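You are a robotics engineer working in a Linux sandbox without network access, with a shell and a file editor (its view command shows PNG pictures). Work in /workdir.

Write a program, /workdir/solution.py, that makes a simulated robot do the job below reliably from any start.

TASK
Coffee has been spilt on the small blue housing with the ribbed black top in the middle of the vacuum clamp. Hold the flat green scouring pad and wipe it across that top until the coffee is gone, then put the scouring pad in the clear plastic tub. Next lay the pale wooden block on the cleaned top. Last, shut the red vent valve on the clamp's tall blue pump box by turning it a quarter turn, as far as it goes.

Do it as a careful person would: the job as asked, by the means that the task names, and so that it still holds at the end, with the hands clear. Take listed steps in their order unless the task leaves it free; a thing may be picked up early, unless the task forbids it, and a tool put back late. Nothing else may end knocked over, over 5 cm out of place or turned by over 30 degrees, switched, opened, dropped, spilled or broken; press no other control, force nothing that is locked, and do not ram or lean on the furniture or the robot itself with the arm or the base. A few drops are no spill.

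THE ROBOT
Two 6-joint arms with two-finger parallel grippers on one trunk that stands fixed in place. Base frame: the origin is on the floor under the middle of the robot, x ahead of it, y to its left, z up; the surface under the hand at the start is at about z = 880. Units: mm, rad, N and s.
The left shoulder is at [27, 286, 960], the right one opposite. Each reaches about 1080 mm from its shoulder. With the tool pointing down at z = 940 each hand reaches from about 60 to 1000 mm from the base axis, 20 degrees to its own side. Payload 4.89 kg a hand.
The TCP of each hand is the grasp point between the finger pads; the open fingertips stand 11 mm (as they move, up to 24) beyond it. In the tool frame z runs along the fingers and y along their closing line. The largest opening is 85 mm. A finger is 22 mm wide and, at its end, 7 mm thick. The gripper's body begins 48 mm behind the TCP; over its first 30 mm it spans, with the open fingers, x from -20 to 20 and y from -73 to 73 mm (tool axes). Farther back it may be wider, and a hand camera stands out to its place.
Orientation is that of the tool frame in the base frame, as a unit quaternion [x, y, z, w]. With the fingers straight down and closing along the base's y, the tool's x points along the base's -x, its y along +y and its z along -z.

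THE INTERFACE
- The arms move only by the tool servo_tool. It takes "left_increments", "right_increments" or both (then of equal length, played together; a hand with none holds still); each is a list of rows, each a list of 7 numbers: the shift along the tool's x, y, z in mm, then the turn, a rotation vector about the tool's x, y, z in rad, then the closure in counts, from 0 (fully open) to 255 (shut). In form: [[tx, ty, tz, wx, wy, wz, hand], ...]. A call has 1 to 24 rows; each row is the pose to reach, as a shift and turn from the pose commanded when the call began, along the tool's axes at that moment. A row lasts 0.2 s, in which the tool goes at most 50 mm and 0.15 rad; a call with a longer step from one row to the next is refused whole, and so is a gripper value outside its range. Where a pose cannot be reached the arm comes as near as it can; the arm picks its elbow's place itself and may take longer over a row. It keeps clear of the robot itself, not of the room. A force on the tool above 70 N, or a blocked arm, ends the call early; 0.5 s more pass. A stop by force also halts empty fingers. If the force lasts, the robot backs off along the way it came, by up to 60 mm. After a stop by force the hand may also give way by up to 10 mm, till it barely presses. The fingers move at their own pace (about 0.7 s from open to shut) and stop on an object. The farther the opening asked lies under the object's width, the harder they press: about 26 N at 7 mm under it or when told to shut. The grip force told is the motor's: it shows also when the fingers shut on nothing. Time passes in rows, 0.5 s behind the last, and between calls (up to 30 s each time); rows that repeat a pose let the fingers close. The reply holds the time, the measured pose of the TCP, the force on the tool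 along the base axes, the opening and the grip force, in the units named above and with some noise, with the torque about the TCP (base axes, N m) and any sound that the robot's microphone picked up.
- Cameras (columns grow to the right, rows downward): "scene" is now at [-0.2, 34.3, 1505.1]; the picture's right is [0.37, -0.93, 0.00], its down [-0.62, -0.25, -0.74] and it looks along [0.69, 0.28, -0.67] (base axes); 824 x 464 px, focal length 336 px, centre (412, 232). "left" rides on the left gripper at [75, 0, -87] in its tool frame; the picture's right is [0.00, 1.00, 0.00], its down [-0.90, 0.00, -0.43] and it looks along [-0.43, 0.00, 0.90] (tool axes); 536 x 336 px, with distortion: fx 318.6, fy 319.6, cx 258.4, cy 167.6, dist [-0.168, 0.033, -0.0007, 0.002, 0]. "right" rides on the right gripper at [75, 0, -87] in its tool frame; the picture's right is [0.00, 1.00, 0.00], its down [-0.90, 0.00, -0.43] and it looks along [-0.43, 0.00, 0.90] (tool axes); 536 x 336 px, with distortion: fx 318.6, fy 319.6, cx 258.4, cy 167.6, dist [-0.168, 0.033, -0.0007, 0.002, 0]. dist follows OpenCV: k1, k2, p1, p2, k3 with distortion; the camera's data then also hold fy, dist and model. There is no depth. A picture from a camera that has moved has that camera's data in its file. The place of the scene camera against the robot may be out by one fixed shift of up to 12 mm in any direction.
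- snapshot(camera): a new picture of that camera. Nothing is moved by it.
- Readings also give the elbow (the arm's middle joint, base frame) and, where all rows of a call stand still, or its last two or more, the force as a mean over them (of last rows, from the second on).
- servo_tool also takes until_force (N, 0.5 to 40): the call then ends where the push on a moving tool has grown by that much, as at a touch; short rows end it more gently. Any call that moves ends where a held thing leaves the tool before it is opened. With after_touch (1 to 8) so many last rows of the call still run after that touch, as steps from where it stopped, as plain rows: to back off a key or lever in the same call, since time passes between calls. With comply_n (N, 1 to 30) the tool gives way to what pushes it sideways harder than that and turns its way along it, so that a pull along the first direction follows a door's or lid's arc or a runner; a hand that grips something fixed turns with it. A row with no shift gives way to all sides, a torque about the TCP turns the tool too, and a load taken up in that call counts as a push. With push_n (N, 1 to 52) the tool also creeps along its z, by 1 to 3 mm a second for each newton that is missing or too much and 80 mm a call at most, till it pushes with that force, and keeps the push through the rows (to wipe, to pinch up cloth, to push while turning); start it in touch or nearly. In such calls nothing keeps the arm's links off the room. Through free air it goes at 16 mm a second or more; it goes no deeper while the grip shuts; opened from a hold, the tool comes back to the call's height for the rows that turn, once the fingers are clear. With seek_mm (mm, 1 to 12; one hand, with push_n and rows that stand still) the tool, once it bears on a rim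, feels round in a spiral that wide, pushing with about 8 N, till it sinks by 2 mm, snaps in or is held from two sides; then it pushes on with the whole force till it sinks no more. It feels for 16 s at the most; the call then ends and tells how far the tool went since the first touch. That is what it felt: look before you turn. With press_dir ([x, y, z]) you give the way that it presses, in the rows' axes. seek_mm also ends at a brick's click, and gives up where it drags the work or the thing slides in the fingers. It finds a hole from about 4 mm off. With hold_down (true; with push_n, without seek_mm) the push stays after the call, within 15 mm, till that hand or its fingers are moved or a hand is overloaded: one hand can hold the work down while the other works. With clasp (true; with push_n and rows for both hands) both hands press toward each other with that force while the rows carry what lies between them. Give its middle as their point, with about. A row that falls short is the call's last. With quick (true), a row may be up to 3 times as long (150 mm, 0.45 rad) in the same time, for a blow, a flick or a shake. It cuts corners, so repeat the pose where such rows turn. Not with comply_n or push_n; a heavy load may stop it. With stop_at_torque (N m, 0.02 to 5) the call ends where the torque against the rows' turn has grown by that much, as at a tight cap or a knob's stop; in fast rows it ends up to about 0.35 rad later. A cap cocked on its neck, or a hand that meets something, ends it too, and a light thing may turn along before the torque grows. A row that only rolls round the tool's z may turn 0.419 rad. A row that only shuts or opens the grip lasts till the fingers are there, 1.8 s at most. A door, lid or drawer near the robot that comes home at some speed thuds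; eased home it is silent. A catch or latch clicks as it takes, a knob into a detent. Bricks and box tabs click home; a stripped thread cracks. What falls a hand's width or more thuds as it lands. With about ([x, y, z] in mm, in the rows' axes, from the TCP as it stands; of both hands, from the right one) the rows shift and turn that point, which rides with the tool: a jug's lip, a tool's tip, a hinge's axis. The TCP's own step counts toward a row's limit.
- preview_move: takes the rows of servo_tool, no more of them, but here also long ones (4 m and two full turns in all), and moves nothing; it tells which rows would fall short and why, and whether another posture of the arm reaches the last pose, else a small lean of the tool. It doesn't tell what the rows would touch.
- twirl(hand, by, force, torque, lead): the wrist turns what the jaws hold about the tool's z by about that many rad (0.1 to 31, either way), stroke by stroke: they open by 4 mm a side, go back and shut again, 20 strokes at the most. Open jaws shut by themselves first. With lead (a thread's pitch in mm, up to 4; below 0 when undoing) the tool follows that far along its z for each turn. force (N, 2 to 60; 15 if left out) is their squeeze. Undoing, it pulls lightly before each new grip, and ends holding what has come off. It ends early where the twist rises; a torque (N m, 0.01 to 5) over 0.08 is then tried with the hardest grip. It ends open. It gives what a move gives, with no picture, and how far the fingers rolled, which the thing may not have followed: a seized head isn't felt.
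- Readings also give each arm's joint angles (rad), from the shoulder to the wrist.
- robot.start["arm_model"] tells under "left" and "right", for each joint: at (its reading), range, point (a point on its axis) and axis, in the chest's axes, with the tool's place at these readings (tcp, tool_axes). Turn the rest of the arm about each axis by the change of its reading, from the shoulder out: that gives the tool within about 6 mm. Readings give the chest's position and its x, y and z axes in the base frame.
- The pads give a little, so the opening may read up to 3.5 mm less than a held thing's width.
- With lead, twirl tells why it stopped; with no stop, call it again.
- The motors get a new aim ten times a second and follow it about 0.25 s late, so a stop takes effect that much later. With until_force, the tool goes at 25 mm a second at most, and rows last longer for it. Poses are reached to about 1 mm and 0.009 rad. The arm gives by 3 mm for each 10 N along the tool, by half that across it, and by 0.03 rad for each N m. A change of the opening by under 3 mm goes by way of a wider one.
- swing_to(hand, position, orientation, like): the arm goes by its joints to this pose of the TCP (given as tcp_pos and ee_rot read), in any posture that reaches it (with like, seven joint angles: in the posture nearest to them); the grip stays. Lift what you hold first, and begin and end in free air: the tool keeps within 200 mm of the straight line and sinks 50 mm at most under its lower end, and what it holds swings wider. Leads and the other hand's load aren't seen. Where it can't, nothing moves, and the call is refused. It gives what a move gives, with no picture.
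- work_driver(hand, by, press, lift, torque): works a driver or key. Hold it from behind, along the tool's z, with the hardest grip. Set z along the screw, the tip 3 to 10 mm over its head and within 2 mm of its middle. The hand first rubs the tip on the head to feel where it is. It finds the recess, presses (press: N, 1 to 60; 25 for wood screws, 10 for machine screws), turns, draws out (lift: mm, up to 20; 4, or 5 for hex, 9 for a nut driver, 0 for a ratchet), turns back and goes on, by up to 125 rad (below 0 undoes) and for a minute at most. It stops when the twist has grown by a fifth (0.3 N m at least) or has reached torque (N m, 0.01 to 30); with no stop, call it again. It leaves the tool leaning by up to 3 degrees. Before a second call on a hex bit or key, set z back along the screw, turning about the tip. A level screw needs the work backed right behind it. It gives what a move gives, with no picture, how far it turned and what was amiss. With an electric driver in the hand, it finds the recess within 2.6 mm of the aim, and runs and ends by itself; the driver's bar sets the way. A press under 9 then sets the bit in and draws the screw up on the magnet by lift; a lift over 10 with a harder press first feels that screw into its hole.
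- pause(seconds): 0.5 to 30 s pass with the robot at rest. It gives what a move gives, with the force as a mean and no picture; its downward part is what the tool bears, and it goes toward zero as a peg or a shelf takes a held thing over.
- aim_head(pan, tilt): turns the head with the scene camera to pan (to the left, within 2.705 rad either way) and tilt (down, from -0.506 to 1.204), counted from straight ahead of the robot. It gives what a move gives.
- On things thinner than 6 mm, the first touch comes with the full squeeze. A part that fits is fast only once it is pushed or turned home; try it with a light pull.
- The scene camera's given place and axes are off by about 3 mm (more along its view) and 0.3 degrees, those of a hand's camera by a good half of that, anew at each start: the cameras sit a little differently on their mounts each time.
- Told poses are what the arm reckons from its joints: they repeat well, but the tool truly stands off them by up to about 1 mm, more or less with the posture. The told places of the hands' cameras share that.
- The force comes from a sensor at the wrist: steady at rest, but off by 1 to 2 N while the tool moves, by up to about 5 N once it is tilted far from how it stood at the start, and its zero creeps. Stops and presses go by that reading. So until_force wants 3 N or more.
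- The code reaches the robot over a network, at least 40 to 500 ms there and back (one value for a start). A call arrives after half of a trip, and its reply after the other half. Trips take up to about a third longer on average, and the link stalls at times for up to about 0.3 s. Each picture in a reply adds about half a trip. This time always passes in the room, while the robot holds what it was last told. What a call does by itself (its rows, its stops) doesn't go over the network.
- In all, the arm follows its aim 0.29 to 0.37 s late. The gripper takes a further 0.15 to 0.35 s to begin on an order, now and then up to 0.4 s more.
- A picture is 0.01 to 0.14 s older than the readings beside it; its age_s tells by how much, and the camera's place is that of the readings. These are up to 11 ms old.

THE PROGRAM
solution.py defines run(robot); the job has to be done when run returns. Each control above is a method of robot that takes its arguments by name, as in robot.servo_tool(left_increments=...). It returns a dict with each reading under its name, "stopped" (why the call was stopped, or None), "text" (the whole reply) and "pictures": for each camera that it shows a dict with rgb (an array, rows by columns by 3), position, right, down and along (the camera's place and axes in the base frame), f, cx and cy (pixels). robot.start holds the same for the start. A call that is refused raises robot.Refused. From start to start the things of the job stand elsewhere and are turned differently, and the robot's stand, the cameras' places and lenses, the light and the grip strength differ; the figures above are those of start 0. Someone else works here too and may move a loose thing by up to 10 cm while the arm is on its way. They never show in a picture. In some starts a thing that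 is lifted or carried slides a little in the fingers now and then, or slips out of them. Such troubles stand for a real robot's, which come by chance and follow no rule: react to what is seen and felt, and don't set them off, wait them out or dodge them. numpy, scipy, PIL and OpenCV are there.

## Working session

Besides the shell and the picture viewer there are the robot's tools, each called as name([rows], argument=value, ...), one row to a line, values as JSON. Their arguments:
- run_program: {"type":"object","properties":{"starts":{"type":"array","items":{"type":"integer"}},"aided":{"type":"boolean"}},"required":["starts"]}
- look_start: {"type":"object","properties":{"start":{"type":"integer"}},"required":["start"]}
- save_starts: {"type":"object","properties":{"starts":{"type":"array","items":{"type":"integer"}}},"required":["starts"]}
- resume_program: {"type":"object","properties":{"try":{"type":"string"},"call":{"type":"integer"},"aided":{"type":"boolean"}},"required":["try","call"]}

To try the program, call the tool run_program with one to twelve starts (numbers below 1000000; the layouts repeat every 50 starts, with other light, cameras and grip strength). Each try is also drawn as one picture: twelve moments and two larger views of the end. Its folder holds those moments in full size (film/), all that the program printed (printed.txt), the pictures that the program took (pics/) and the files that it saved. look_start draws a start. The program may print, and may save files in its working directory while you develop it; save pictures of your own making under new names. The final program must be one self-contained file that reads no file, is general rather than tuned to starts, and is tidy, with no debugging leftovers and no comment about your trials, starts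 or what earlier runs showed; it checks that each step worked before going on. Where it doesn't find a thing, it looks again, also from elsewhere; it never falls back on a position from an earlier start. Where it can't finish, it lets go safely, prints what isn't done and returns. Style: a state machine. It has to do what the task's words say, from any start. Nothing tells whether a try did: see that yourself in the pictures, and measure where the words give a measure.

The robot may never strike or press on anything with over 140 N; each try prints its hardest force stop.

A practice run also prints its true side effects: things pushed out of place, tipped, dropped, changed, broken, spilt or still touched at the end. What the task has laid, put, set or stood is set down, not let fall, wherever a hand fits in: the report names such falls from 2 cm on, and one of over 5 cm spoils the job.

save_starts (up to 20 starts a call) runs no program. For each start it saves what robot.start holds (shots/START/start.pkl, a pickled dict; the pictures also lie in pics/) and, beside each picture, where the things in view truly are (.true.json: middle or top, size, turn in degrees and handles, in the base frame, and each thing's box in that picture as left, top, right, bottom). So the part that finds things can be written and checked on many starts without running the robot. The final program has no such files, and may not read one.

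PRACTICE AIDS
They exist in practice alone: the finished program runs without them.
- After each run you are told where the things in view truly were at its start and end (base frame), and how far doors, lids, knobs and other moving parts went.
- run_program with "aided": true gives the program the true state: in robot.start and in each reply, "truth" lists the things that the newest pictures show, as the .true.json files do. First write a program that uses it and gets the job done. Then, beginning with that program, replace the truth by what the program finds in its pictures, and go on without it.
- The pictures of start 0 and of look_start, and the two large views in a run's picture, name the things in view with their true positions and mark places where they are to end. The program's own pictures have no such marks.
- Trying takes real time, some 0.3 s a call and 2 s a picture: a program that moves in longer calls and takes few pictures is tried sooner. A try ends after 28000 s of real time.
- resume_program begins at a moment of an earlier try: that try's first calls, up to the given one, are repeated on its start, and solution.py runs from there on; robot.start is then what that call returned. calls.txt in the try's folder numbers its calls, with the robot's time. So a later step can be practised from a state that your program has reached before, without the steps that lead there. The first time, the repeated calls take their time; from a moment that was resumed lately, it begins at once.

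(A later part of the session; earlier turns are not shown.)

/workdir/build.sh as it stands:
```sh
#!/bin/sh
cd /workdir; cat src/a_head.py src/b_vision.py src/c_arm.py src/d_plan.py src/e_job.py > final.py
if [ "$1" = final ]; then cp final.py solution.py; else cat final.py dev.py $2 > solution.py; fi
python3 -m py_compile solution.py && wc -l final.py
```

```bash
cd /workdir && sed -n 1,330p src/e_job.py
```

```text
# ---------------------------------------------------------------- the job

WORK_AREA = np.array([580.0, 200.0, 0.0]), (380, 620)      # middle and half sizes
PARKED = {'left': np.array([500.0, 330.0, 1290.0]), 'right': np.array([380.0, -520.0, 1280.0])}
LOOKOUTS = ((450, 100), (650, 150), (450, 400), (500, 620), (650, -150), (450, -200))
VALVE_FROM_POD = np.array([265.0, -50.0, 96.0])
VALVE_SHUT = np.radians(45)     # where the label SHUT stands, from the clamp's long axis
PUSH_RISE = 2.5                 # fingers that rise a little as they push can't wedge the pad
WIPE_SLANT = np.radians(35)
WIPE_FORCE = 3.5
LOOSE = PAD.height + 3.0        # an opening in which the pad can slide

MOST_RUNS = {'find_pad': 60, 'slide_pad': 30, 'nudge_pad': 20, 'find_block': 16}     # of other states: 10
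MOST_SETBACKS = 3               # of one state in a row

WIPED, STOWED, LAID, SHUT = ('wiping the coffee off', 'putting the pad in the tub',
                             'laying the block on the top', 'shutting the vent valve')


class Job:
    """Each state is a method that returns the next state, or raises Setback."""

    def __init__(self, robot):
        self.cell = Cell(robot)
        self.left, self.right = Arm(self.cell, 'left'), Arm(self.cell, 'right')
        self.to_do = [WIPED, STOWED, LAID, SHUT]
        self.seen = {}              # where each shape was seen last
        self.bench = None
        self.held = None            # the pad's Edge in the left tool's frame
        self.carrier = None         # the arm with the block
        self.block_in_hand = None
        self.barred_yaws = []       # pushes that could not be begun
        self.barred_ys = []         # places on the bench's edge where the pad could not be taken
        self.nudged_at, self.pressed_at = [], []
        self.doubted = []           # places where a thing was not recognised from close by
        self.sightings = []         # new places of the tub and the block that were looked into

    # Finding things

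    def park(self, arm):
        if np.linalg.norm(arm.pose.p - PARKED[arm.name]) > 20:
            arm.travel(Pose(PARKED[arm.name], fingers_down(0.0)))

    def spot(self, view, shape):
        """Searches all of the work area that the view shows."""
        middle, span = WORK_AREA
        if shape is PAD:
            patch = green_patch(view, at_height(middle, PAD.top), span, 3.0)
            return None if patch is None else flat(patch.mean(0))
        if shape is POD:
            return locate(view, POD, flat(at_height(middle, POD.top)), span, 0.5, lambda pose: amid_blue_parts(view, pose))
        return self.measure(view, shape, middle, span, least=0.6)

    def measure(self, view, shape, near, span=(190, 190), least=0.65):
        if shape is PAD:
            patch = green_patch(view, near, span, 0.8)
            pad = None if patch is None else loose_pad(view, patch)
            if pad and self.flat_on_bench(pad):
                return fit_outline(view, PAD, flat(at_height(pad.p, PAD.top), pad.yaw))[0]
            return pad
        if shape is BLOCK and self.cell.clamp:
            places = (locate(view, lying, flat(at_height(near, z + lying.height)), span, least,
                             accept=lambda pose: abs(ground(pose.p, self.cell.clamp[:2]) - z) < 11)
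                      for lying, z in product((BLOCK, BLOCK_ON_EDGE), (BENCH_Z, PLATE_Z, POD.top)))
            return next(filter(None, places), None)
        return locate(view, shape, flat(at_height(near, shape.top)), span, least)

    def flat_on_bench(self, pad):
        return (pad.R[2, 2] > np.cos(0.15) and pad.p[2] < PAD.top + 12
                and clearance(pad.p, pad.yaw, PAD.half, self.cell.clamp) > -4)

    def head_picture(self):
        return View(self.cell.call('snapshot', camera='scene')['pictures']['scene'])

    def head_view(self, pan):
        for arm in (self.right, self.left):
            if arm.load is None:
                self.park(arm)
        self.cell.call('aim_head', pan=pan, tilt=0.95)
        return self.head_picture()

    def guesses(self, shape, lookouts):
        """Where it was last, then where the head sees it, then where the hands see it from high up."""
        yield self.seen.get(shape)
        yield self.spot(self.head_view(0.3), shape)
        for x, y in lookouts:
            point = np.array([x, y, BENCH_Z])
            yield self.spot(self.arm_for(point).look_down(point, 400), shape)

    def find(self, shape, arm=None, lookouts=LOOKOUTS):
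        """Measures a thing from straight above."""
        for guess in self.guesses(shape, lookouts):
            for _ in range(3):
                if guess is None:
                    break
                view = (arm or self.arm_for(guess.p)).look_down(guess.p)
                pose = self.measure(view, shape, guess.p)
                if pose and np.linalg.norm(pose.p - guess.p) < 40:
                    self.seen[shape] = pose
                    return pose
                guess = pose or self.spot(view, shape)
        raise Setback(f'the {shape.name} is nowhere to be seen')

    def seems_gone(self, arm, shape):
        """A check from close by, where the hand hides much. It gives way to a second look from above."""
        pose = self.seen[shape]
        if is_among(pose.p, self.doubted, 8) or still_at(arm.picture(), shape, pose):
            return False
        self.doubted.append(pose.p)
        return True

    def neighbours_moved(self):
        """Whether the head sees the tub or the block at a new place."""
        view = self.head_picture()
        for shape in (TUB, BLOCK):
            now = locate(view, shape, self.seen[shape], least=0.8)
            if now and not is_among(now.p, [self.seen[shape].p] + self.sightings, 28):
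                self.sightings.append(now.p)
                return True
        return False

    def arm_for(self, point):
        """The left arm, unless the point is far from it and nearer to the right one. The other is put aside."""
        left, right = (np.linalg.norm(arm.base - point) for arm in (self.left, self.right))
        arm, other = (self.left, self.right) if left < max(right, 700) else (self.right, self.left)
        self.park(other)
        return arm

    def obstacles(self, *shapes):
        return self.cell.clamp + [Box(self.seen[shape], shape.half) for shape in shapes]

    def survey(self):
        view = self.head_view(0.2)
        self.seen = {shape: self.spot(view, shape) for shape in (POD, PAD, TUB, BLOCK)}
        pod = self.right.calibrate(POD, self.find(POD, self.right, LOOKOUTS[::-1]))
        self.cell.place_clamp(flat(pod.p, wrap(pod.yaw, np.pi / 2)))
        return self.map_bench

    def map_bench(self):
        self.park(self.right)
        self.seen[TUB] = self.left.calibrate(TUB, self.find(TUB, self.left))
        clamp_front = self.cell.pod.p[0] - 208
        view = self.left.look_down(np.array([clamp_front + 50, 150, BENCH_Z]), 280, np.radians([-90, 90]))
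        edge_x = bench_edge(view, clamp_front - 60, clamp_front + 5)
        if edge_x is None:
            raise Setback("the bench's edge is not to be seen")
        self.bench = Box(flat([edge_x + 500, 0, BENCH_Z]), (500, 1500))
        self.find(BLOCK)
        return self.find_pad

    def find_neighbours(self):
        """Measures the tub and the block again, as far as the pad doesn't hide them."""
        for shape in (BLOCK, TUB):
            with suppress(Setback):
                self.find(shape, lookouts=())
        return self.find_pad

    # Taking the pad

    def scoops(self):
        pad = self.seen[PAD]
        if any(abs(pad.p[1] - y) < 15 for y in self.barred_ys):
            return []
        return scoop_options(self.left, pad, [self.bench] + self.obstacles(TUB, BLOCK), 4.0)

    def find_pad(self):
        pad = self.find(PAD)
        if WIPED not in self.to_do and Box(self.seen[TUB], TUB.foot).beside(pad.p) < 0:
            if lies_in(pad, self.seen[TUB]):
                return self.check_tub
            if not is_among(pad.p, self.pressed_at, 8):
                return self.settle_pad
        if self.scoops():
            return self.take_pad
        return self.slide_pad if self.flat_on_bench(pad) else self.nudge_pad

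    def slide_pad(self):
        arm, pad, boxes = self.left, self.seen[PAD], self.obstacles(TUB, BLOCK)
        push = plan_push(arm, pad, self.bench, boxes, self.barred_yaws, self.barred_ys)
        if push is None:
            block_in_way = plan_push(arm, pad, self.bench, self.obstacles(TUB), self.barred_yaws, self.barred_ys)
            return self.find_block if block_in_way else self.nudge_pad
        edge, length = push
        self.barred_yaws.append(edge.frame.yaw)
        self.park(self.right)
        stand_off = float(np.clip(finger_room(pad.p, edge, boxes) / 2, 4, 9))
        plans = [[beside, touching, touching.shifted(length * edge.frame.R[:, 0] + PUSH_RISE * UP)]
                 for beside, touching in zip(push_poses(edge, stand_off), push_poses(edge, -1))]
        beside, touching, end = plans[arm.choose(plans)]
        arm.travel(beside, opening=push_opening(edge))
        if arm.feel_to(beside) and pad_lies_at(arm.picture(), pad):
            raise Setback('the fingers met something beside the pad')
        self.barred_yaws.clear()
        for done in [*np.arange(length - 45, 35, -110)[::-1], length]:
            if self.neighbours_moved():
                return self.leave_pad(edge.frame.R[:, 0], self.find_neighbours)
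            if not pad_lies_at(arm.picture(), self.seen[PAD]):
                break
            blocked = arm.feel_to(touching.shifted((end.p - touching.p) * done / length), force=15)
            self.seen[PAD] = pad.shifted(at_height(arm.pose.p - touching.p, 0))
            if blocked:
                break
        return self.leave_pad(edge.frame.R[:, 0], self.find_pad)

    def leave_pad(self, way, next_state):
        self.left.shift(-4 * way)
        return next_state

    def nudge_pad(self):
        pad = self.seen[PAD]
        arm = self.arm_for(pad.p)
        nudges = [nudge for nudge in plan_nudges(pad, self.bench, self.cell.clamp[0], self.obstacles(TUB, BLOCK))
                  if not is_among(nudge[2].p, self.nudged_at, 12)]
        if not nudges:
            raise Setback('the fingers have no room beside the pad')
        plans = [[start, start.shifted(shift)] for _, _, start, shift in nudges]
        _, opening, start, shift = nudges[arm.choose(plans, [nudge[0] / 5 for nudge in nudges])]
        self.nudged_at.append(start.p)
        self.barred_yaws.clear()
        arm.travel(start, opening=opening)
        if arm.feel_to(start) and arm.pose.p[2] > start.p[2] + 4:
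            raise Setback('the fingers met something beside the pad')
        arm.feel_to(start.shifted(shift + PUSH_RISE * UP), force=12)
        self.seen[PAD] = pad.shifted(at_height(arm.pose.p - start.p, 0))
        arm.shift(-4 * unit(shift))
        return self.find_neighbours

    def take_pad(self):
        arm, pad, options = self.left, self.seen[PAD], self.scoops()
        if WIPED in self.to_do:
            self.watch_top()
        else:
            self.park(self.right)
        self.barred_ys.append(pad.p[1])
        _, edge, offset = options[arm.choose([edge.scoop_entry(offset) for _, edge, offset in options])]
        before, under = edge.scoop_entry(offset)
        arm.travel(before, opening=SCOOP_OPENING)
        moved = not pad_lies_at(arm.picture(), pad)
        if not moved and (arm.feel_to(before, force=6) or arm.feel_to(under, force=6)):
            raise Setback("the fingers met something at the pad's edge")
        self.barred_ys.pop()
        if moved:
            return self.find_pad
        arm.move(*(edge.scoop_pose(offset, raised, SCOOP_OPENING) for raised in np.linspace(0, edge.lift, 10)))
        openings = np.linspace(SCOOP_OPENING, LOOSE, 6)
        arm.play([edge.scoop_pose(offset, edge.lift, opening) for opening in openings], openings)
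        self.bite_fully(Edge(edge.hinged(edge.lift), edge.depth, edge.width))
        arm.shift([15, 0, 40], step=15)
        return self.wipe if WIPED in self.to_do else self.stow_pad

    def bite_fully(self, edge):
        """Slides the loose fingers up the pad, whose far edge is resting on something, and shuts them."""
        arm = self.left
        along = arm.pose.R[:, 2]
        bite = fingertip(0) - arm.pose.local(edge.near_edge(0))[2]
        arm.load = None
        arm.feel_to(arm.pose.shifted(along * (FULL_BITE - bite)), force=8)
        arm.set_jaws(0)
        if not arm.grips(2.5, PAD.height + 3):
            raise Dropped('the fingers missed the pad')
        self.hold_pad(edge)

    @property
    def bite(self):
        return fingertip(0) - self.held.near_edge(0)[2]

    def hold_pad(self, edge):
        self.held = Edge(self.left.pose.inverse() @ edge.frame, edge.depth, edge.width)
        self.held.frame.p[1] = PAD.height / 2
        self.left.load = self.held.frame.at(box_corners((edge.depth, edge.width), PAD.height))

    # Wiping

    def wipe_pose(self, lane, along, above):
        """The left hand holding the pad's far edge across the ribs at this place of the top."""
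        R = turn(UP, -np.pi / 2) @ turn(np.eye(3)[1], WIPE_SLANT)
        pad = Pose(np.array([lane, along, above]) + R @ [-self.held.depth, 0, PAD.height], R)
        return self.cell.pod @ pad @ self.held.frame.inverse()

    def watch_top(self):
        """Brings the right camera to a slanted view of the top, free of glare."""
        R = turn(np.eye(3)[0], 0.35) @ fingers_down(np.pi / 2)
        station = self.cell.pod @ Pose(np.array([0.0, -170.0, 230.0]), R)
        if np.linalg.norm(self.right.pose.p - station.p) > 10:
            self.right.travel(station, opening=85.0)

    def inspect(self):
        """A picture of the top. It also tells how the pad sits in the left hand."""
        self.watch_top()
        view, tool = self.right.picture(), self.left.pose
        pad = locate(view, PAD, tool @ self.held.frame, (60, 60), least=0.5)
        if pad:
            self.hold_pad(max(edges_of(pad), key=lambda edge: edge.frame.R[:, 0] @ tool.R[:, 2]))
        return view

    def wipe(self):
        arm = self.left
        arm.travel(self.wipe_pose(0, 85, 45))
        self.inspect()
        if self.bite < FULL_BITE - 15:
            return self.regrip_pad
        spread = max(74 - self.held.width, 6)
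        for lane in (-spread, spread):
            zero = self.touch_top(lane, 62)
            start = arm.pose
            arm.move(start.shifted(-128 * self.cell.pod.R[:, 1]), start, step=12,
                     push_n=max(WIPE_FORCE + zero, 1.0), press_dir=(-UP @ start.R).tolist())
            arm.shift(18 * UP)
        return self.check_top

    def touch_top(self, lane, along):
        """Sets the pad's far edge on the top. Returns what the sensor read upward with the pad in the air."""
        self.left.move(self.wipe_pose(lane, along, 14))
        zero = float(self.left.reading('wrist_force')[2])
        if not self.left.feel_to(self.wipe_pose(lane, along, -14), force=3, step=3):
            raise Setback('the pad did not meet the top')
        return zero

    def regrip_pad(self):
        arm = self.left
        self.touch_top(0, -self.held.depth * 0.8)
        edge = Edge(arm.pose @ self.held.frame, self.held.depth, self.held.width)
        arm.load = None
        arm.set_jaws(LOOSE)
        self.bite_fully(edge)
        arm.shift(30 * UP)
        return self.wipe

    def check_top(self):
```

```bash
cd /workdir && sed -n '331,$p' src/e_job.py; cat dev.py
```

```text
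        self.left.move(self.wipe_pose(0, 85, 45))
        if coffee_area(self.inspect(), self.cell.pod) > 25:
            return self.wipe
        self.to_do.remove(WIPED)
        return self.stow_pad

    # Putting the pad away

    def stow_pad(self):
        arm, held, tub = self.left, self.held, self.seen[TUB]
        ways = ways_into(tub, held)
        _, rest, slant, (above, before, goal) = ways[arm.choose([way[-1] for way in ways], [way[0] for way in ways])]
        arm.travel(above)
        if self.seems_gone(arm, TUB):
            return self.find_tub
        caught = arm.feel_to(before, force=4)
        if self.neighbours_moved():
            return self.find_tub
        if not caught:
            arm.feel_to(goal.shifted(10 * goal.R[:, 2]), force=3, step=2.6)
        if arm.pose.p[2] > before.p[2] - 2:
            raise Setback("the pad caught on the tub's wall")
        self.hold_pad(replace(held, frame=goal @ held.frame))
        self.seen[PAD] = tub
        self.let_pad_down(rest, slant)
        return self.check_tub

    def let_pad_down(self, rest, slant, opening=40.0):
        """Lifts the upper finger, then lowers the pad's edge on the other one while drawing that out."""
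        arm, start = self.left, self.left.pose
        _, normal, along = start.R.T
        arm.load = None
        openings = np.linspace(PAD.height, opening, 5)
        poses = [start.shifted(normal * (w - PAD.height) / 2 + along * (fingertip(0) - fingertip(w))) for w in openings]
        arm.play(poses, openings)
        let_go = np.radians(4 if rest.is_end else 19)
        course = [(slant, self.bite), *np.linspace((slant, min(self.bite, SCOOP_BITE)), (let_go, 2), 7)]
        way = [poses[-1].shifted(rest.near_edge(raised) - rest.near_edge(slant) - along * (self.bite - bite))
               for raised, bite in course]
        arm.move(*way, way[-1].shifted(-25 * along), step=7)
        arm.shift(-20 * along + 30 * UP)

    def find_tub(self):
        self.find(TUB, self.left)
        return self.stow_pad

    def settle_pad(self):
        """Presses lightly on the pad, which has stuck on its way into the tub."""
        arm, tub, pad = self.left, self.seen[TUB], self.seen[PAD]
        self.pressed_at.append(pad.p)
        uphill = pad.p - 30 * at_height(pad.R[:, 2], 0)
        spot = tub.at(at_height(np.clip(tub.local(uphill)[:2], [-45, -25], [45, 25]), fingertip(0) - 8))
        goals = [Pose(spot, fingers_down(tub.yaw + quarters * np.pi / 2)) for quarters in range(4)]
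        goal = goals[arm.choose([[goal.shifted(100 * UP), goal] for goal in goals])]
        arm.travel(goal.shifted(100 * UP), opening=0.0)
        arm.feel_to(goal, force=3, step=3)
        arm.shift(80 * UP, step=20)
        return self.find_neighbours

    def check_tub(self):
        if not lies_in(self.find(PAD), self.seen[TUB]):
            raise Setback('the pad is not in the tub')
        self.to_do.remove(STOWED)
        return self.find_block

    # The block

    def find_block(self):
        block = self.find(BLOCK)
        on_edge = block.p[2] - ground(block.p, self.cell.clamp[:2]) > (BLOCK.height + BLOCK_ON_EDGE.height) / 2
        return self.tip_block if on_edge else self.take_block

    def tip_block(self, opening=50.0):
        """Rolls the block, which stands on a narrow side, back onto a broad one."""
        block = self.seen[BLOCK]
        arm = self.arm_for(block.p)
        plans, costs = [], []
        for side, flip in product((-np.pi / 2, np.pi / 2), (0, np.pi)):
            frame = block.spun(side)
            plans.append([frame @ Pose(np.array([x, 0, z + fingertip(opening)]), fingers_down(flip))
                          for x, z in ((-37, -12), (-29, -12), (-9, -2), (18, 0))])
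            needed = np.vstack([plans[-1][0].at(hand_points(opening)), frame.at([[80, y, -50] for y in (-76, 0, 76)])])
            costs.append(-min(room(needed, self.obstacles(TUB)).min(), 30) / 5)
        beside, *roll = plans[arm.choose(plans, costs)]
        arm.travel(beside, opening=opening)
        if arm.feel_to(beside):
            raise Setback('the fingers met something beside the block')
        arm.move(*roll, step=4, until_force=12)
        return self.find_block

    def take_block(self, opening=75.0):
        block = self.seen[BLOCK]
        arm = self.carrier = self.arm_for(block.p)
        grips, costs = [], []
        for yaw, lean, shift, depth in product((0, np.pi), (0, -0.3, 0.3), (0, -20, 20, -45, 45), (10, 4)):
            grips.append(block @ Pose(np.array([shift, 0, -depth]), fingers_down(yaw, lean)))
            space = room(grips[-1].at(hand_points(opening)), self.obstacles(TUB)).min()
            costs.append(abs(shift) / 30 - depth / 30 + abs(lean) + max(4 - space, 0) / 3)
        grip = grips[arm.choose([[grip.shifted(80 * UP), grip] for grip in grips], costs)]
        arm.travel(grip, opening=opening)
        arm.feel_to(grip.shifted(50 * UP))
        if self.seems_gone(arm, BLOCK):
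            return self.find_block
        if arm.feel_to(grip) and arm.pose.p[2] > block.p[2] + 2:
            raise Setback('the fingers came down on something at the block')
        arm.set_jaws(0)
        if not arm.grips(2 * BLOCK.half[1] - 6, 2 * BLOCK.half[1] + 4):
            raise Setback('the fingers missed the block')
        self.block_in_hand = arm.pose.inverse() @ block
        arm.load = self.block_in_hand.at(box_corners(BLOCK.half, BLOCK.height))
        return self.set_block_aside if STOWED in self.to_do else self.lay_block

    def set_block_aside(self):
        self.set_down(self.carrier, self.obstacles(TUB, BLOCK, PAD))
        self.seen[BLOCK], self.carrier = flat(at_height(self.carrier.pose.p, BLOCK.top)), None
        self.find(BLOCK)
        return self.find_pad

    def set_down(self, arm, boxes):
        """Sets what the hand holds down on the emptiest part of the bench beside the clamp."""
        spots = self.cell.pod.at(lattice(np.arange(-50, 301, 25), np.arange(220, 341, 20)).reshape(-1, 3))
        spot = spots[clearance(spots, 0.0, (0, 0), boxes).argmax()]
        corners = arm.pose.at(arm.load)
        foot = arm.pose.inverse() @ flat(at_height(corners.mean(0), corners[:, 2].min()))
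        goals = [flat(at_height(spot, BENCH_Z), yaw) @ foot.inverse() for yaw in np.radians(np.arange(0, 360, 30))]
        goal = goals[arm.choose([[goal] for goal in goals])]
        arm.travel(goal)
        arm.feel_to(goal.shifted(-10 * UP), step=3)
        arm.let_go()

    def lay_block(self):
        arm, place = self.carrier, self.cell.pod.shifted(BLOCK.height * UP)
        yaws = np.radians(np.arange(0, 360, 30))
        goals = [place.spun(yaw) @ self.block_in_hand.inverse() for yaw in yaws]
        aside = place.R[:, 1] * (190 if place.local(arm.pose.p)[1] > 190 else 0)        # round the pump box
        plans = [[goal.shifted(aside + 45 * UP), goal.shifted(45 * UP), goal] for goal in goals]
        beside, _, goal = plans[arm.choose(plans, np.abs(wrap(yaws, np.pi)))]
        arm.travel(beside)
        arm.travel(goal)
        if not (arm.feel_to(goal.shifted(12 * UP), force=6) or arm.feel_to(goal.shifted(-15 * UP), force=6, step=1.5)):
            raise Setback('the block did not meet the top')
        arm.let_go()
        arm.shift(55 * UP, step=20)
        self.seen[BLOCK] = place
        return self.check_block

    def check_block(self):
        offset = self.find(BLOCK).p - self.cell.pod.at(BLOCK.height * UP)
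        if np.hypot(*offset[:2]) > 20 or abs(offset[2]) > 10:
            raise Setback('the block does not lie on the middle of the top')
        self.to_do.remove(LAID)
        return self.turn_valve

    # The valve

    def find_valve(self):
        guess = self.cell.pod.at(VALVE_FROM_POD)
        for yaws in ((-150, -120, -90, -60, -30), (30, 60, 90, 120, 150)):
            valve = locate_valve(self.right.look_down(guess, 180, np.radians(yaws)), guess)
            if valve:
                shut = self.cell.pod.yaw + VALVE_SHUT
                to_turn = wrap(shut - valve.yaw - np.pi / 4, np.pi) + np.pi / 4
                return flat(valve.p, shut - to_turn), to_turn
        raise Setback('the valve is not to be seen')

    def turn_valve(self):
        arm = self.right
        self.park(self.left)
        valve, to_turn = self.find_valve()
        grip = Pose(valve.p + 23 * UP, fingers_down(valve.yaw))
        arm.travel(grip, opening=30.0)
        if arm.feel_to(grip, step=4) and arm.pose.p[2] > grip.p[2] + 5:
            raise Setback('the fingers came down on the valve')
        arm.set_jaws(0)
        if not arm.grips(5, 16):
            raise Setback('the fingers missed the valve')
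        near_stop, past_stop = (Pose(arm.pose.p, fingers_down(valve.yaw + to_turn + more)) for more in (-0.3, 0.3))
        at_stop = (arm.move(near_stop, turn_step=0.08, stop_at_torque=0.4)
                   or arm.move(past_stop, turn_step=0.026, stop_at_torque=0.25))
        arm.set_jaws(35)
        arm.shift(45 * UP, step=20)
        if not at_stop:
            raise Setback("the valve's stop was not felt")
        return self.check_valve

    def check_valve(self):
        if abs(self.find_valve()[1]) > np.radians(7):
            return self.turn_valve
        self.to_do.remove(SHUT)
        return self.clear_hands

    def clear_hands(self):
        self.park(self.right)
        self.park(self.left)
        return None

    # Setbacks

    def back_off(self):
        """Frees both hands from whatever they may touch."""
        for arm in (self.left, self.right):
            with suppress(Setback):
                if arm.load is None and arm.grips(2, 85):
                    arm.let_go()
                lift = self.cell.lift_for_travel(arm.pose.at(arm.points))
                if lift > 1:
                    away = arm.pose.shifted(-at_height(arm.pose.R[:, 2], 0) * (45 if arm.load is None else 0))
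                    arm.move(away, away.shifted(lift * UP), step=15)

    def note_drop(self):
        shape, arm = (BLOCK, self.carrier) if self.carrier else (PAD, self.left)
        self.seen[shape] = flat(at_height(arm.pose.p, shape.top))

    def give_up(self):
        for arm in (self.left, self.right):
            if arm.load is not None:
                with suppress(Setback):
                    self.set_down(arm, self.obstacles(TUB, BLOCK))
                arm.load = None
        self.back_off()
        with suppress(Setback):
            self.clear_hands()

    def resume(self):
        """The state that takes the job up again after a setback."""
        if self.cell.pod is None:
            return self.survey
        if self.bench is None or None in (self.seen[TUB], self.seen[BLOCK]):
            return self.map_bench
        if self.carrier and self.carrier.load is not None:
            return self.set_block_aside if STOWED in self.to_do else self.lay_block
        self.carrier, has_pad = None, self.left.load is not None
        next_states = {WIPED: self.wipe if has_pad else self.find_neighbours,
                       STOWED: self.find_tub if has_pad else self.find_neighbours,
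                       LAID: self.find_block, SHUT: self.turn_valve}
        return next_states[self.to_do[0]] if self.to_do else self.clear_hands

    def run(self):
        state, runs, setbacks = self.survey, Counter(), Counter()
        while state:
            name = state.__name__
            runs[name] += 1
            if runs[name] > MOST_RUNS.get(name, 10) or setbacks[name] > MOST_SETBACKS:
                self.give_up()
                break
            try:
                state = state()
                setbacks[name] = 0
            except Setback as setback:
                print(f'{name}: {setback}')
                if isinstance(setback, Dropped):
                    self.note_drop()
                else:
                    setbacks[name] += 1
                self.back_off()
                state = self.resume()
        print('Not done: ' + ', '.join(self.to_do) if self.to_do else 'The job is done.')


def run(robot):
    Job(robot).run()


# ================= development hooks =================
import functools, time as _time, traceback
_log = open('log.txt', 'w')
_truth = {}
_NAMES = {'pad': 'scouring pad', 'tub': 'plastic drip tub', 'block': 'pine offcut', 'ribbed top': 'vacuum clamp pod'}
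def _say(*a):
    print(*a, file=_log, flush=True)
def _fmt(p):
    return 'None' if p is None else f'({p.p[0]:.1f},{p.p[1]:.1f},{p.p[2]:.1f}) {np.degrees(p.yaw):.1f}'
def _tr(n):
    t = _truth.get(_NAMES.get(n, n))
    return '' if not t else f"{t.get('centre', t.get('top'))} y{t.get('yaw', t.get('now'))} t{t.get('tilt')}"
_call = Cell.call
_count = [0]
def _c(self, control, **a):
    r = _call(self, control, **a); _count[0] += 1
    for t in r.get('truth') or []: _truth[t['name']] = t
    if control == 'servo_tool':
        h = 'left' if 'left_increments' in a else 'right'
        _say(f"   #{_count[0]} t{r['t']} {h[0]} n{len(a[h+'_increments'])}", {k: v for k, v in a.items() if 'incr' not in k and k != 'press_dir'} or '', r[h+'_tcp_pos'], 'F', r[h+'_wrist_force'], 'w', r[h+'_grip_width'], (r['stopped'] or '')[11:75], r['text'][r['text'].find('heard'):][:40].replace('\n', ' ') if 'heard' in r['text'] else '')
    elif control == 'preview_move':
        if 'fall short' in r['text']: _say(f'  #{_count[0]} PREVIEW', r['text'][:170])
    elif control == 'snapshot':
        _say(f"  #{_count[0]} snap {a['camera']}", 'pad', _tr('pad'), 'blk', _tr('block'), 'tub', _tr('tub'))
    return r
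Cell.call = _c
_locate = locate
def locate(view, shape, *a, **k):
    p = _locate(view, shape, *a, **k)
    t = _truth.get(_NAMES.get(shape.name)); e = ''
    if t and p:
        c = p.p if 'top' in t else p.at([0, 0, -shape.height / 2])
        e = f"ERR {(c - t.get('centre', t.get('top'))).round(1)}"
    _say('  locate', shape.name, _fmt(p), 'q%.2f' % fit_outline(view, shape, p)[1] if p else '', e)
    return p
def _trace(name, show=str):
    f = globals()[name]
    def g(*a, **k):
        r = f(*a, **k); _say('  ' + name, show(r)); return r
    globals()[name] = g
_trace('bench_edge'); _trace('pad_lies_at'); _trace('coffee_area'); _trace('locate_valve', _fmt)
_trace('loose_pad', lambda r: r and _fmt(r) + ' tilt %.0f ctr %s TRUE %s' % (np.degrees(np.arccos(r.R[2, 2])), r.at([0, 0, -4.5]).round(), _tr('pad')))
_trace('plan_push', lambda r: r and f'face {np.degrees(r[0].frame.yaw):.0f} d{r[0].depth} shift {r[1].round(0)}')
def _state(name):
    f = getattr(Job, name)
    @functools.wraps(f)
    def g(self, *a, **k):
        _say(f"STATE {name} #{_count[0]} t{self.cell.readings['t']}")
        try:
            return f(self, *a, **k)
        except Setback as e:
            _say('SETBACK', type(e).__name__, e); raise
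        except Exception:
            _say(traceback.format_exc()); raise
    setattr(Job, name, g)
for _n in 'survey map_bench find_pad slide_pad take_pad wipe check_top stow_pad find_tub check_tub take_block lay_block check_block turn_valve check_valve clear_hands give_up set_block_aside regrip_pad find_block tip_block settle_pad nudge_pad find_neighbours'.split():
    if hasattr(Job, _n): _state(_n)
_hold = Job.hold_pad
def _h(self, edge):
    _hold(self, edge); f = self.held.frame
    _say('  HELD', f'd{edge.depth}', f.p.round(1), 'turn %.1f' % np.degrees(np.arctan2(f.R[0, 0], f.R[2, 0])), 'cam', self.left.camera_error.round(1), self.right.camera_error.round(1))
Job.hold_pad = _h
_still = still_at
def still_at(view, shape, pose):
    now, share = fit_outline(view, shape, pose); r = _still(view, shape, pose)
    _say('  still_at', shape.name, r, 'q%.2f' % share, (now.p - pose.p).round(1)); return r
```

```bash
cd /workdir && ./build.sh final && cat ss.sh lg.sh && ls runs | tail -8 && ls runs/028_start30
```

```text
1498 final.py
#!/bin/sh
# states only
for d in runs/$1_*; do echo "$(basename $d): $(grep -E '^STATE|^SETBACK|pad_lies_at False|PREVIEW|Error' $d/log.txt | sed -E 's/^STATE ([a-z_]+).*/\1/; s/^SETBACK (.*)/[[\1]]/; s/.*PREVIEW.*/(prev)/; s/ +pad_lies_at False/(moved)/' | tr '\n' ' ' | sed -E 's/survey map_bench //; s/find_pad slide_pad/S/g; s/find_pad take_pad/T/g; s/wipe check_top/W/g; s/stow_pad check_tub/TUB/g; s/find_block take_block lay_block/B/g; s/turn_valve check_valve/V/g; s/find_neighbours/nb/g; s/find_pad nudge_pad nb/N/g; s/Dropped it slipped out of the (left|right) hand/SLIP/g')"; done
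#!/bin/sh
# compact log
grep -vE "^   #|snap" runs/$1/log.txt | sed -E 's/ +/ /g' | cut -c1-${2:-130} | tr '\n' '|' | sed 's/|STATE/\n/g'; echo
027_start33
027_start34
028_start30
028_start33
028_start35
028_start37
028_start38
028_start39
calls.txt
film
film.png
log.txt
pics
printed.txt
solution.py
```

run_program(starts=[51,52,57,77,86,59], aided=false)

```text
start 51: the program ran to its end; ended at 226 s after 108 calls; force stops 0; side effects: none; picture: runs/029_start51/film.png
truly, at the start (base frame, mm): scouring pad middle [389.0, 108.0, 885.0], turned -176.0 degrees; plastic drip tub middle [525.0, 329.0, 905.0], turned 31.0 degrees; pine offcut middle [755.0, 115.0, 898.0], turned -13.0 degrees; vacuum clamp pod top [558.0, -210.0, 965.0], turned -90.0 degrees; vacuum clamp vent valve middle [823.0, -260.0, 1061.0], turned to 90.0 degrees (shut 0.0, open 90.0); vacuum clamp switch middle [383.0, -130.0, 916.0], slid to 0.0 (shut 0.0, open 14.0); cabinet hinge arm middle [811.0, 300.0, 904.0], turned to -0.0 degrees (shut 0.0, open 100.0); cabinet hinge middle [811.0, 335.0, 891.0], turned -90.0 degrees
truly, at the end (base frame, mm): scouring pad middle [509.0, 319.0, 914.0], turned -149.0 degrees; plastic drip tub middle [526.0, 330.0, 905.0], turned 31.0 degrees; pine offcut middle [559.0, -210.0, 983.0], turned 0.0 degrees; vacuum clamp pod top [558.0, -210.0, 965.0], turned -90.0 degrees; vacuum clamp vent valve middle [823.0, -260.0, 1061.0], turned to 0.0 degrees (shut 0.0, open 90.0); bare fibreboard door middle [558.0, -724.0, 925.0], turned -88.0 degrees
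truly, parts that move: vacuum clamp vent valve turns from 0 (shut) to 90 (open) degrees: 90 at the start, -0 to 90 on the way, 0 at the end; vacuum clamp switch slides from 0 (shut) to 14 (open) mm: 0 at the start, 0 to 0 on the way, 0 at the end; cabinet hinge arm turns from 0 (shut) to 100 (open) degrees: -0 at the start, -0 to -0 on the way, -0 at the end; cabinet hinge arm turns from 0 (shut) to 100 (open) degrees: -0 at the start, -0 to -0 on the way, -0 at the end; cabinet hinge arm turns from 0 (shut) to 100 (open) degrees: -0 at the start, -0 to -0 on the way, -0 at the end; cabinet hinge arm turns from 0 (shut) to 100 (open) degrees: -0 at the start, -0 to -0 on the way, -0 at the end; cabinet hinge arm turns from 0 (shut) to 100 (open) degrees: -0 at the start, -0 to -0 on the way, -0 at the end; cabinet hinge arm turns from 0 (shut) to 100 (open) degrees: -0 at the start, -0 to -0 on the way, -0 at the end
The job is done.

start 52: the program ran to its end; ended at 300 s after 148 calls; force stops 0; side effects: none; picture: runs/029_start52/film.png
truly, at the start (base frame, mm): scouring pad middle [542.0, 144.0, 885.0], turned 103.0 degrees; plastic drip tub middle [565.0, 362.0, 905.0], turned 84.0 degrees; pine offcut middle [845.0, 88.0, 898.0], turned -158.0 degrees; vacuum clamp pod top [508.0, -160.0, 965.0], turned -90.0 degrees; vacuum clamp vent valve middle [773.0, -210.0, 1061.0], turned to 90.0 degrees (shut 0.0, open 90.0); vacuum clamp switch middle [333.0, -80.0, 916.0], slid to 0.0 (shut 0.0, open 14.0); cabinet hinge arm middle [761.0, 350.0, 904.0], turned to -0.0 degrees (shut 0.0, open 100.0); cabinet hinge middle [761.0, 385.0, 891.0], turned -90.0 degrees
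truly, at the end (base frame, mm): scouring pad middle [569.0, 364.0, 907.0], turned 86.0 degrees; plastic drip tub middle [569.0, 362.0, 905.0], turned 86.0 degrees; pine offcut middle [506.0, -160.0, 983.0], turned -180.0 degrees; vacuum clamp pod top [508.0, -160.0, 965.0], turned -90.0 degrees; vacuum clamp vent valve middle [773.0, -210.0, 1061.0], turned to 0.0 degrees (shut 0.0, open 90.0); bare fibreboard door middle [508.0, -674.0, 925.0], turned -88.0 degrees; bare fibreboard door middle [508.0, -672.0, 907.0], turned -89.0 degrees; bare fibreboard door middle [508.0, -670.0, 889.0], turned -90.0 degrees
truly, parts that move: vacuum clamp vent valve turns from 0 (shut) to 90 (open) degrees: 90 at the start, -0 to 90 on the way, 0 at the end; vacuum clamp switch slides from 0 (shut) to 14 (open) mm: 0 at the start, 0 to 0 on the way, 0 at the end; cabinet hinge arm turns from 0 (shut) to 100 (open) degrees: -0 at the start, -0 to -0 on the way, -0 at the end; cabinet hinge arm turns from 0 (shut) to 100 (open) degrees: -0 at the start, -0 to -0 on the way, -0 at the end; cabinet hinge arm turns from 0 (shut) to 100 (open) degrees: -0 at the start, -0 to -0 on the way, -0 at the end; cabinet hinge arm turns from 0 (shut) to 100 (open) degrees: -0 at the start, -0 to -0 on the way, -0 at the end; cabinet hinge arm turns from 0 (shut) to 100 (open) degrees: -0 at the start, -0 to -0 on the way, -0 at the end; cabinet hinge arm turns from 0 (shut) to 100 (open) degrees: -0 at the start, -0 to -0 on the way, -0 at the end
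lay_block: it slipped out of the left hand
lay_block: it slipped out of the left hand
The job is done.

start 57: the program ran to its end; ended at 228 s after 113 calls; force stops 0; side effects: none; picture: runs/029_start57/film.png
truly, at the start (base frame, mm): scouring pad middle [353.0, 15.0, 885.0], turned -141.0 degrees; plastic drip tub middle [450.0, 387.0, 905.0], turned 166.0 degrees; pine offcut middle [365.0, 223.0, 898.0], turned 153.0 degrees; vacuum clamp pod top [458.0, -210.0, 965.0], turned -90.0 degrees; vacuum clamp vent valve middle [723.0, -260.0, 1061.0], turned to 90.0 degrees (shut 0.0, open 90.0); vacuum clamp switch middle [283.0, -130.0, 916.0], slid to 0.0 (shut 0.0, open 14.0); cabinet hinge arm middle [712.0, 299.0, 904.0], turned to -0.0 degrees (shut 0.0, open 100.0)
truly, at the end (base frame, mm): scouring pad middle [469.0, 385.0, 914.0], turned -17.0 degrees; plastic drip tub middle [449.0, 391.0, 905.0], turned 164.0 degrees; pine offcut middle [456.0, -210.0, 983.0], turned -180.0 degrees; vacuum clamp pod top [458.0, -210.0, 965.0], turned -90.0 degrees; vacuum clamp vent valve middle [723.0, -260.0, 1061.0], turned to -0.0 degrees (shut 0.0, open 90.0); bare fibreboard door middle [458.0, -724.0, 925.0], turned -88.0 degrees; bare fibreboard door middle [458.0, -722.0, 907.0], turned -89.0 degrees; cabinet hinge arm middle [712.0, 299.0, 904.0], turned to -0.0 degrees (shut 0.0, open 100.0); cabinet hinge arm middle [712.0, 400.0, 904.0], turned to -0.0 degrees (shut 0.0, open 100.0); bare fibreboard door middle [458.0, -720.0, 889.0], turned -90.0 degrees
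truly, parts that move: vacuum clamp vent valve turns from 0 (shut) to 90 (open) degrees: 90 at the start, 0 to 90 on the way, -0 at the end; vacuum clamp switch slides from 0 (shut) to 14 (open) mm: 0 at the start, 0 to 0 on the way, 0 at the end; cabinet hinge arm turns from 0 (shut) to 100 (open) degrees: -0 at the start, -0 to -0 on the way, -0 at the end; cabinet hinge arm turns from 0 (shut) to 100 (open) degrees: -0 at the start, -0 to -0 on the way, -0 at the end; cabinet hinge arm turns from 0 (shut) to 100 (open) degrees: -0 at the start, -0 to -0 on the way, -0 at the end; cabinet hinge arm turns from 0 (shut) to 100 (open) degrees: -0 at the start, -0 to -0 on the way, -0 at the end; cabinet hinge arm turns from 0 (shut) to 100 (open) degrees: -0 at the start, -0 to -0 on the way, -0 at the end; cabinet hinge arm turns from 0 (shut) to 100 (open) degrees: -0 at the start, -0 to -0 on the way, -0 at the end
The job is done.

start 77: the program ran to its end; ended at 384 s after 180 calls; force stops 0; side effects: none; picture: runs/029_start77/film.png
truly, at the start (base frame, mm): scouring pad middle [619.0, 58.0, 885.0], turned 85.0 degrees; plastic drip tub middle [472.0, 461.0, 905.0], turned 137.0 degrees; pine offcut middle [811.0, 50.0, 898.0], turned 145.0 degrees; vacuum clamp pod top [558.0, -160.0, 965.0], turned -90.0 degrees; vacuum clamp vent valve middle [823.0, -210.0, 1061.0], turned to 90.0 degrees (shut 0.0, open 90.0); vacuum clamp switch middle [383.0, -80.0, 916.0], slid to 0.0 (shut 0.0, open 14.0)
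truly, at the end (base frame, mm): scouring pad middle [487.0, 445.0, 915.0], turned -44.0 degrees; plastic drip tub middle [471.0, 462.0, 905.0], turned 137.0 degrees; pine offcut middle [557.0, -160.0, 983.0], turned -180.0 degrees; vacuum clamp pod top [558.0, -160.0, 965.0], turned -90.0 degrees; vacuum clamp vent valve middle [823.0, -210.0, 1061.0], turned to 0.0 degrees (shut 0.0, open 90.0); bare fibreboard door middle [558.0, -674.0, 925.0], turned -88.0 degrees; bare fibreboard door middle [558.0, -672.0, 907.0], turned -89.0 degrees
truly, parts that move: vacuum clamp vent valve turns from 0 (shut) to 90 (open) degrees: 90 at the start, -0 to 90 on the way, 0 at the end; vacuum clamp switch slides from 0 (shut) to 14 (open) mm: 0 at the start, 0 to 0 on the way, 0 at the end; cabinet hinge arm turns from 0 (shut) to 100 (open) degrees: -0 at the start, -0 to -0 on the way, -0 at the end; cabinet hinge arm turns from 0 (shut) to 100 (open) degrees: -0 at the start, -0 to -0 on the way, -0 at the end; cabinet hinge arm turns from 0 (shut) to 100 (open) degrees: -0 at the start, -0 to -0 on the way, -0 at the end; cabinet hinge arm turns from 0 (shut) to 100 (open) degrees: -0 at the start, -0 to -0 on the way, -0 at the end; cabinet hinge arm turns from 0 (shut) to 100 (open) degrees: -0 at the start, -0 to -0 on the way, -0 at the end; cabinet hinge arm turns from 0 (shut) to 100 (open) degrees: -0 at the start, -0 to -0 on the way, -0 at the end
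stow_pad: it slipped out of the left hand
The job is done.

start 86: the program ran to its end; ended at 301 s after 157 calls; force stops 0; side effects: none; picture: runs/029_start86/film.png
truly, at the start (base frame, mm): scouring pad middle [409.0, 416.0, 885.0], turned -176.0 degrees; plastic drip tub middle [530.0, 241.0, 905.0], turned 36.0 degrees; pine offcut middle [560.0, 37.0, 898.0], turned 70.0 degrees; vacuum clamp pod top [458.0, -210.0, 965.0], turned -90.0 degrees; vacuum clamp vent valve middle [723.0, -260.0, 1061.0], turned to 90.0 degrees (shut 0.0, open 90.0); vacuum clamp switch middle [283.0, -130.0, 916.0], slid to 0.0 (shut 0.0, open 14.0); cabinet hinge arm middle [711.0, 300.0, 904.0], turned to -0.0 degrees (shut 0.0, open 100.0)
truly, at the end (base frame, mm): scouring pad middle [520.0, 233.0, 913.0], turned -144.0 degrees; plastic drip tub middle [533.0, 243.0, 905.0], turned 35.0 degrees; pine offcut middle [458.0, -210.0, 983.0], turned 180.0 degrees; vacuum clamp pod top [458.0, -210.0, 965.0], turned -90.0 degrees; vacuum clamp vent valve middle [723.0, -260.0, 1061.0], turned to -0.0 degrees (shut 0.0, open 90.0); bare fibreboard door middle [458.0, -724.0, 925.0], turned -88.0 degrees; bare fibreboard door middle [458.0, -722.0, 907.0], turned -89.0 degrees; cabinet hinge arm middle [711.0, 300.0, 904.0], turned to -0.0 degrees (shut 0.0, open 100.0); cabinet hinge arm middle [712.0, 400.0, 904.0], turned to -0.0 degrees (shut 0.0, open 100.0); bare fibreboard door middle [458.0, -720.0, 889.0], turned -90.0 degrees; cabinet hinge middle [711.0, 335.0, 891.0], turned -90.0 degrees
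truly, parts that move: vacuum clamp vent valve turns from 0 (shut) to 90 (open) degrees: 90 at the start, -0 to 90 on the way, -0 at the end; vacuum clamp switch slides from 0 (shut) to 14 (open) mm: 0 at the start, 0 to 0 on the way, 0 at the end; cabinet hinge arm turns from 0 (shut) to 100 (open) degrees: -0 at the start, -0 to -0 on the way, -0 at the end; cabinet hinge arm turns from 0 (shut) to 100 (open) degrees: -0 at the start, -0 to -0 on the way, -0 at the end; cabinet hinge arm turns from 0 (shut) to 100 (open) degrees: -0 at the start, -0 to -0 on the way, -0 at the end; cabinet hinge arm turns from 0 (shut) to 100 (open) degrees: -0 at the start, -0 to -0 on the way, -0 at the end; cabinet hinge arm turns from 0 (shut) to 100 (open) degrees: -0 at the start, -0 to -0 on the way, -0 at the end; cabinet hinge arm turns from 0 (shut) to 100 (open) degrees: -0 at the start, -0 to -0 on the way, -0 at the end
lay_block: it slipped out of the left hand
The job is done.

start 59: the program ran to its end; ended at 277 s after 151 calls; force stops 0; side effects: none; picture: runs/029_start59/film.png
truly, at the start (base frame, mm): scouring pad middle [419.0, 343.0, 885.0], turned 83.0 degrees; plastic drip tub middle [669.0, 131.0, 905.0], turned 177.0 degrees; pine offcut middle [517.0, 88.0, 898.0], turned -84.0 degrees; vacuum clamp pod top [508.0, -210.0, 965.0], turned -90.0 degrees; vacuum clamp vent valve middle [773.0, -260.0, 1061.0], turned to 90.0 degrees (shut 0.0, open 90.0); vacuum clamp switch middle [333.0, -130.0, 916.0], slid to 0.0 (shut 0.0, open 14.0)
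truly, at the end (base frame, mm): scouring pad middle [672.0, 132.0, 907.0], turned 176.0 degrees; plastic drip tub middle [669.0, 133.0, 905.0], turned 176.0 degrees; pine offcut middle [506.0, -212.0, 983.0], turned 0.0 degrees; vacuum clamp pod top [508.0, -210.0, 965.0], turned -90.0 degrees; vacuum clamp vent valve middle [773.0, -260.0, 1061.0], turned to 0.0 degrees (shut 0.0, open 90.0); bare fibreboard door middle [508.0, -724.0, 925.0], turned -88.0 degrees; bare fibreboard door middle [508.0, -722.0, 907.0], turned -89.0 degrees
truly, parts that move: vacuum clamp vent valve turns from 0 (shut) to 90 (open) degrees: 90 at the start, -0 to 90 on the way, 0 at the end; vacuum clamp switch slides from 0 (shut) to 14 (open) mm: 0 at the start, 0 to 0 on the way, 0 at the end; cabinet hinge arm turns from 0 (shut) to 100 (open) degrees: -0 at the start, -0 to -0 on the way, -0 at the end; cabinet hinge arm turns from 0 (shut) to 100 (open) degrees: -0 at the start, -0 to -0 on the way, -0 at the end; cabinet hinge arm turns from 0 (shut) to 100 (open) degrees: -0 at the start, -0 to -0 on the way, -0 at the end; cabinet hinge arm turns from 0 (shut) to 100 (open) degrees: -0 at the start, -0 to -0 on the way, -0 at the end; cabinet hinge arm turns from 0 (shut) to 100 (open) degrees: -0 at the start, -0 to -0 on the way, -0 at the end; cabinet hinge arm turns from 0 (shut) to 100 (open) degrees: -0 at the start, -0 to -0 on the way, -0 at the end
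The job is done.
```

View /workdir/runs/029_start77/film.png

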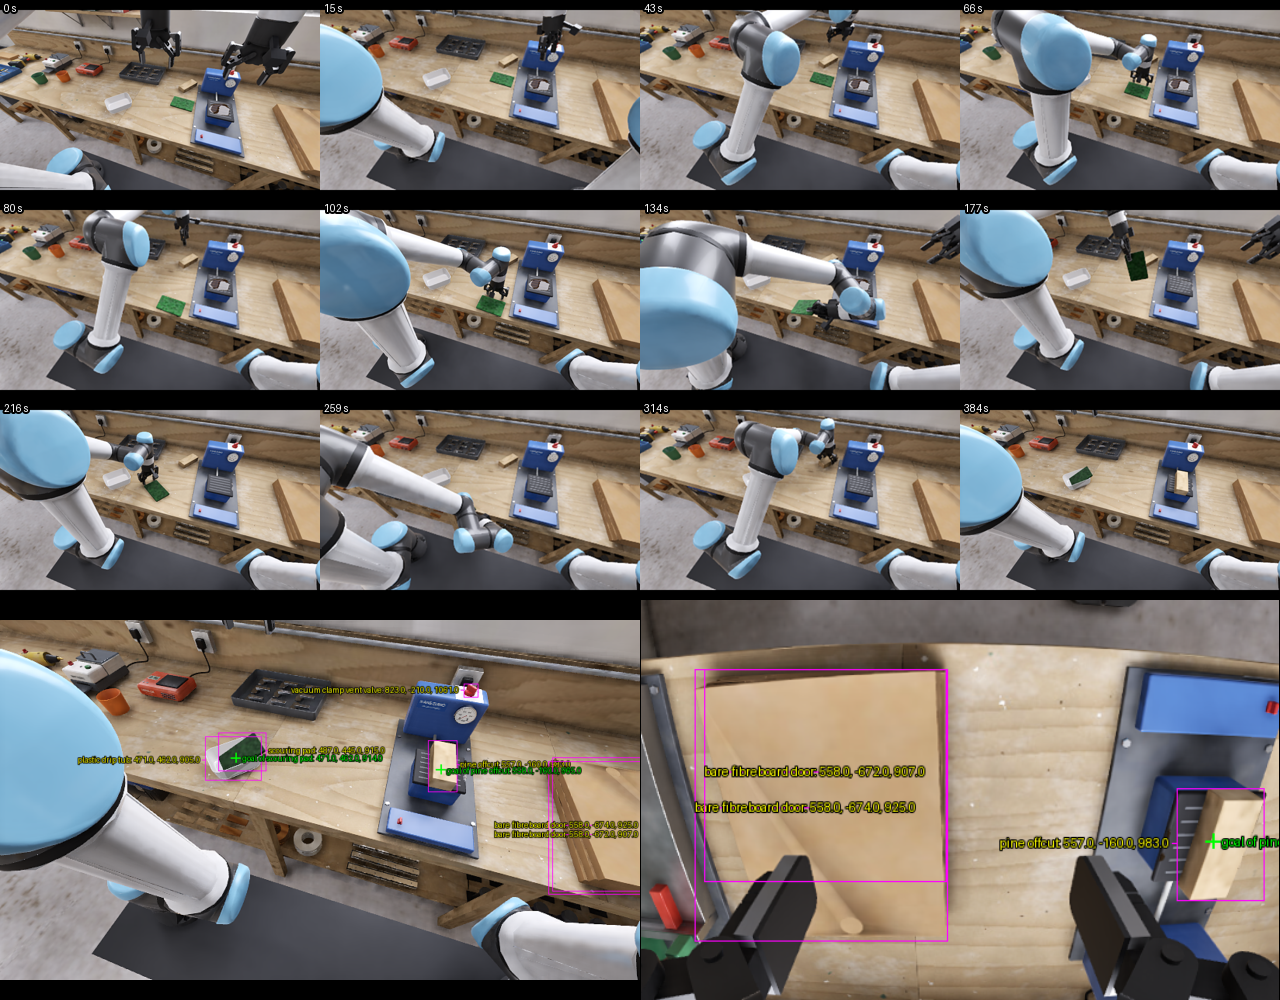

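```bash
cd /workdir && ls runs/029_start77/pics | tr '\n' ' ' | sed 's/[0-9]*_[a-z]*\.json //g' && ls runs/029_start77/film && cat mont.py && grep -n "push_n" runs/029_start77/calls.txt | cut -c1-200
```

```text
000_left.png 000_right.png 000_scene.png 005_scene.png 007_scene.png 010_right.png 015_right.png 020_left.png 024_left.png 027_left.png 031_left.png 034_left.png 040_scene.png 041_left.png 045_scene.png 046_left.png 049_scene.png 054_left.png 058_left.png 061_left.png 067_scene.png 068_left.png 074_left.png 079_left.png 092_right.png 104_right.png 113_left.png 116_left.png 119_left.png 124_scene.png 125_left.png 127_scene.png 128_left.png 133_left.png 138_scene.png 139_left.png 141_scene.png 142_left.png 147_left.png 150_left.png 162_left.png 164_scene.png 172_left.png 175_left.png 179_left.png 194_right.png 199_right.png 211_right.png 00_0s.png
01_15s.png
02_43s.png
03_66s.png
04_80s.png
05_102s.png
06_134s.png
07_177s.png
08_216s.png
09_259s.png
10_314s.png
11_384s.png
import sys,cv2,numpy as np
def mont(files,out,cols=2,scale=1.0,labels=None):
    ims=[cv2.imread(f) if isinstance(f,str) else f for f in files]
    ims=[cv2.resize(i,None,fx=scale,fy=scale,interpolation=cv2.INTER_AREA if scale<1 else cv2.INTER_CUBIC) for i in ims]
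    h=max(i.shape[0] for i in ims);w=max(i.shape[1] for i in ims)
    rows=(len(ims)+cols-1)//cols
    M=np.zeros((rows*h,cols*w,3),np.uint8)
    for k,i in enumerate(ims):
        i=i.copy()
        lab=labels[k] if labels else (files[k][-34:] if isinstance(files[k],str) else str(k))
        cv2.putText(i,lab,(3,12),0,0.4,(0,0,0),3);cv2.putText(i,lab,(3,12),0,0.4,(0,255,255),1)
        M[k//cols*h:k//cols*h+i.shape[0],k%cols*w:k%cols*w+i.shape[1]]=i
    cv2.imwrite(out,M)
if __name__=='__main__':
    mont(sys.argv[4:],sys.argv[1],int(sys.argv[2]),float(sys.argv[3]))
```

```bash
cd /workdir && ./build.sh dev
```

```text
1498 final.py
```

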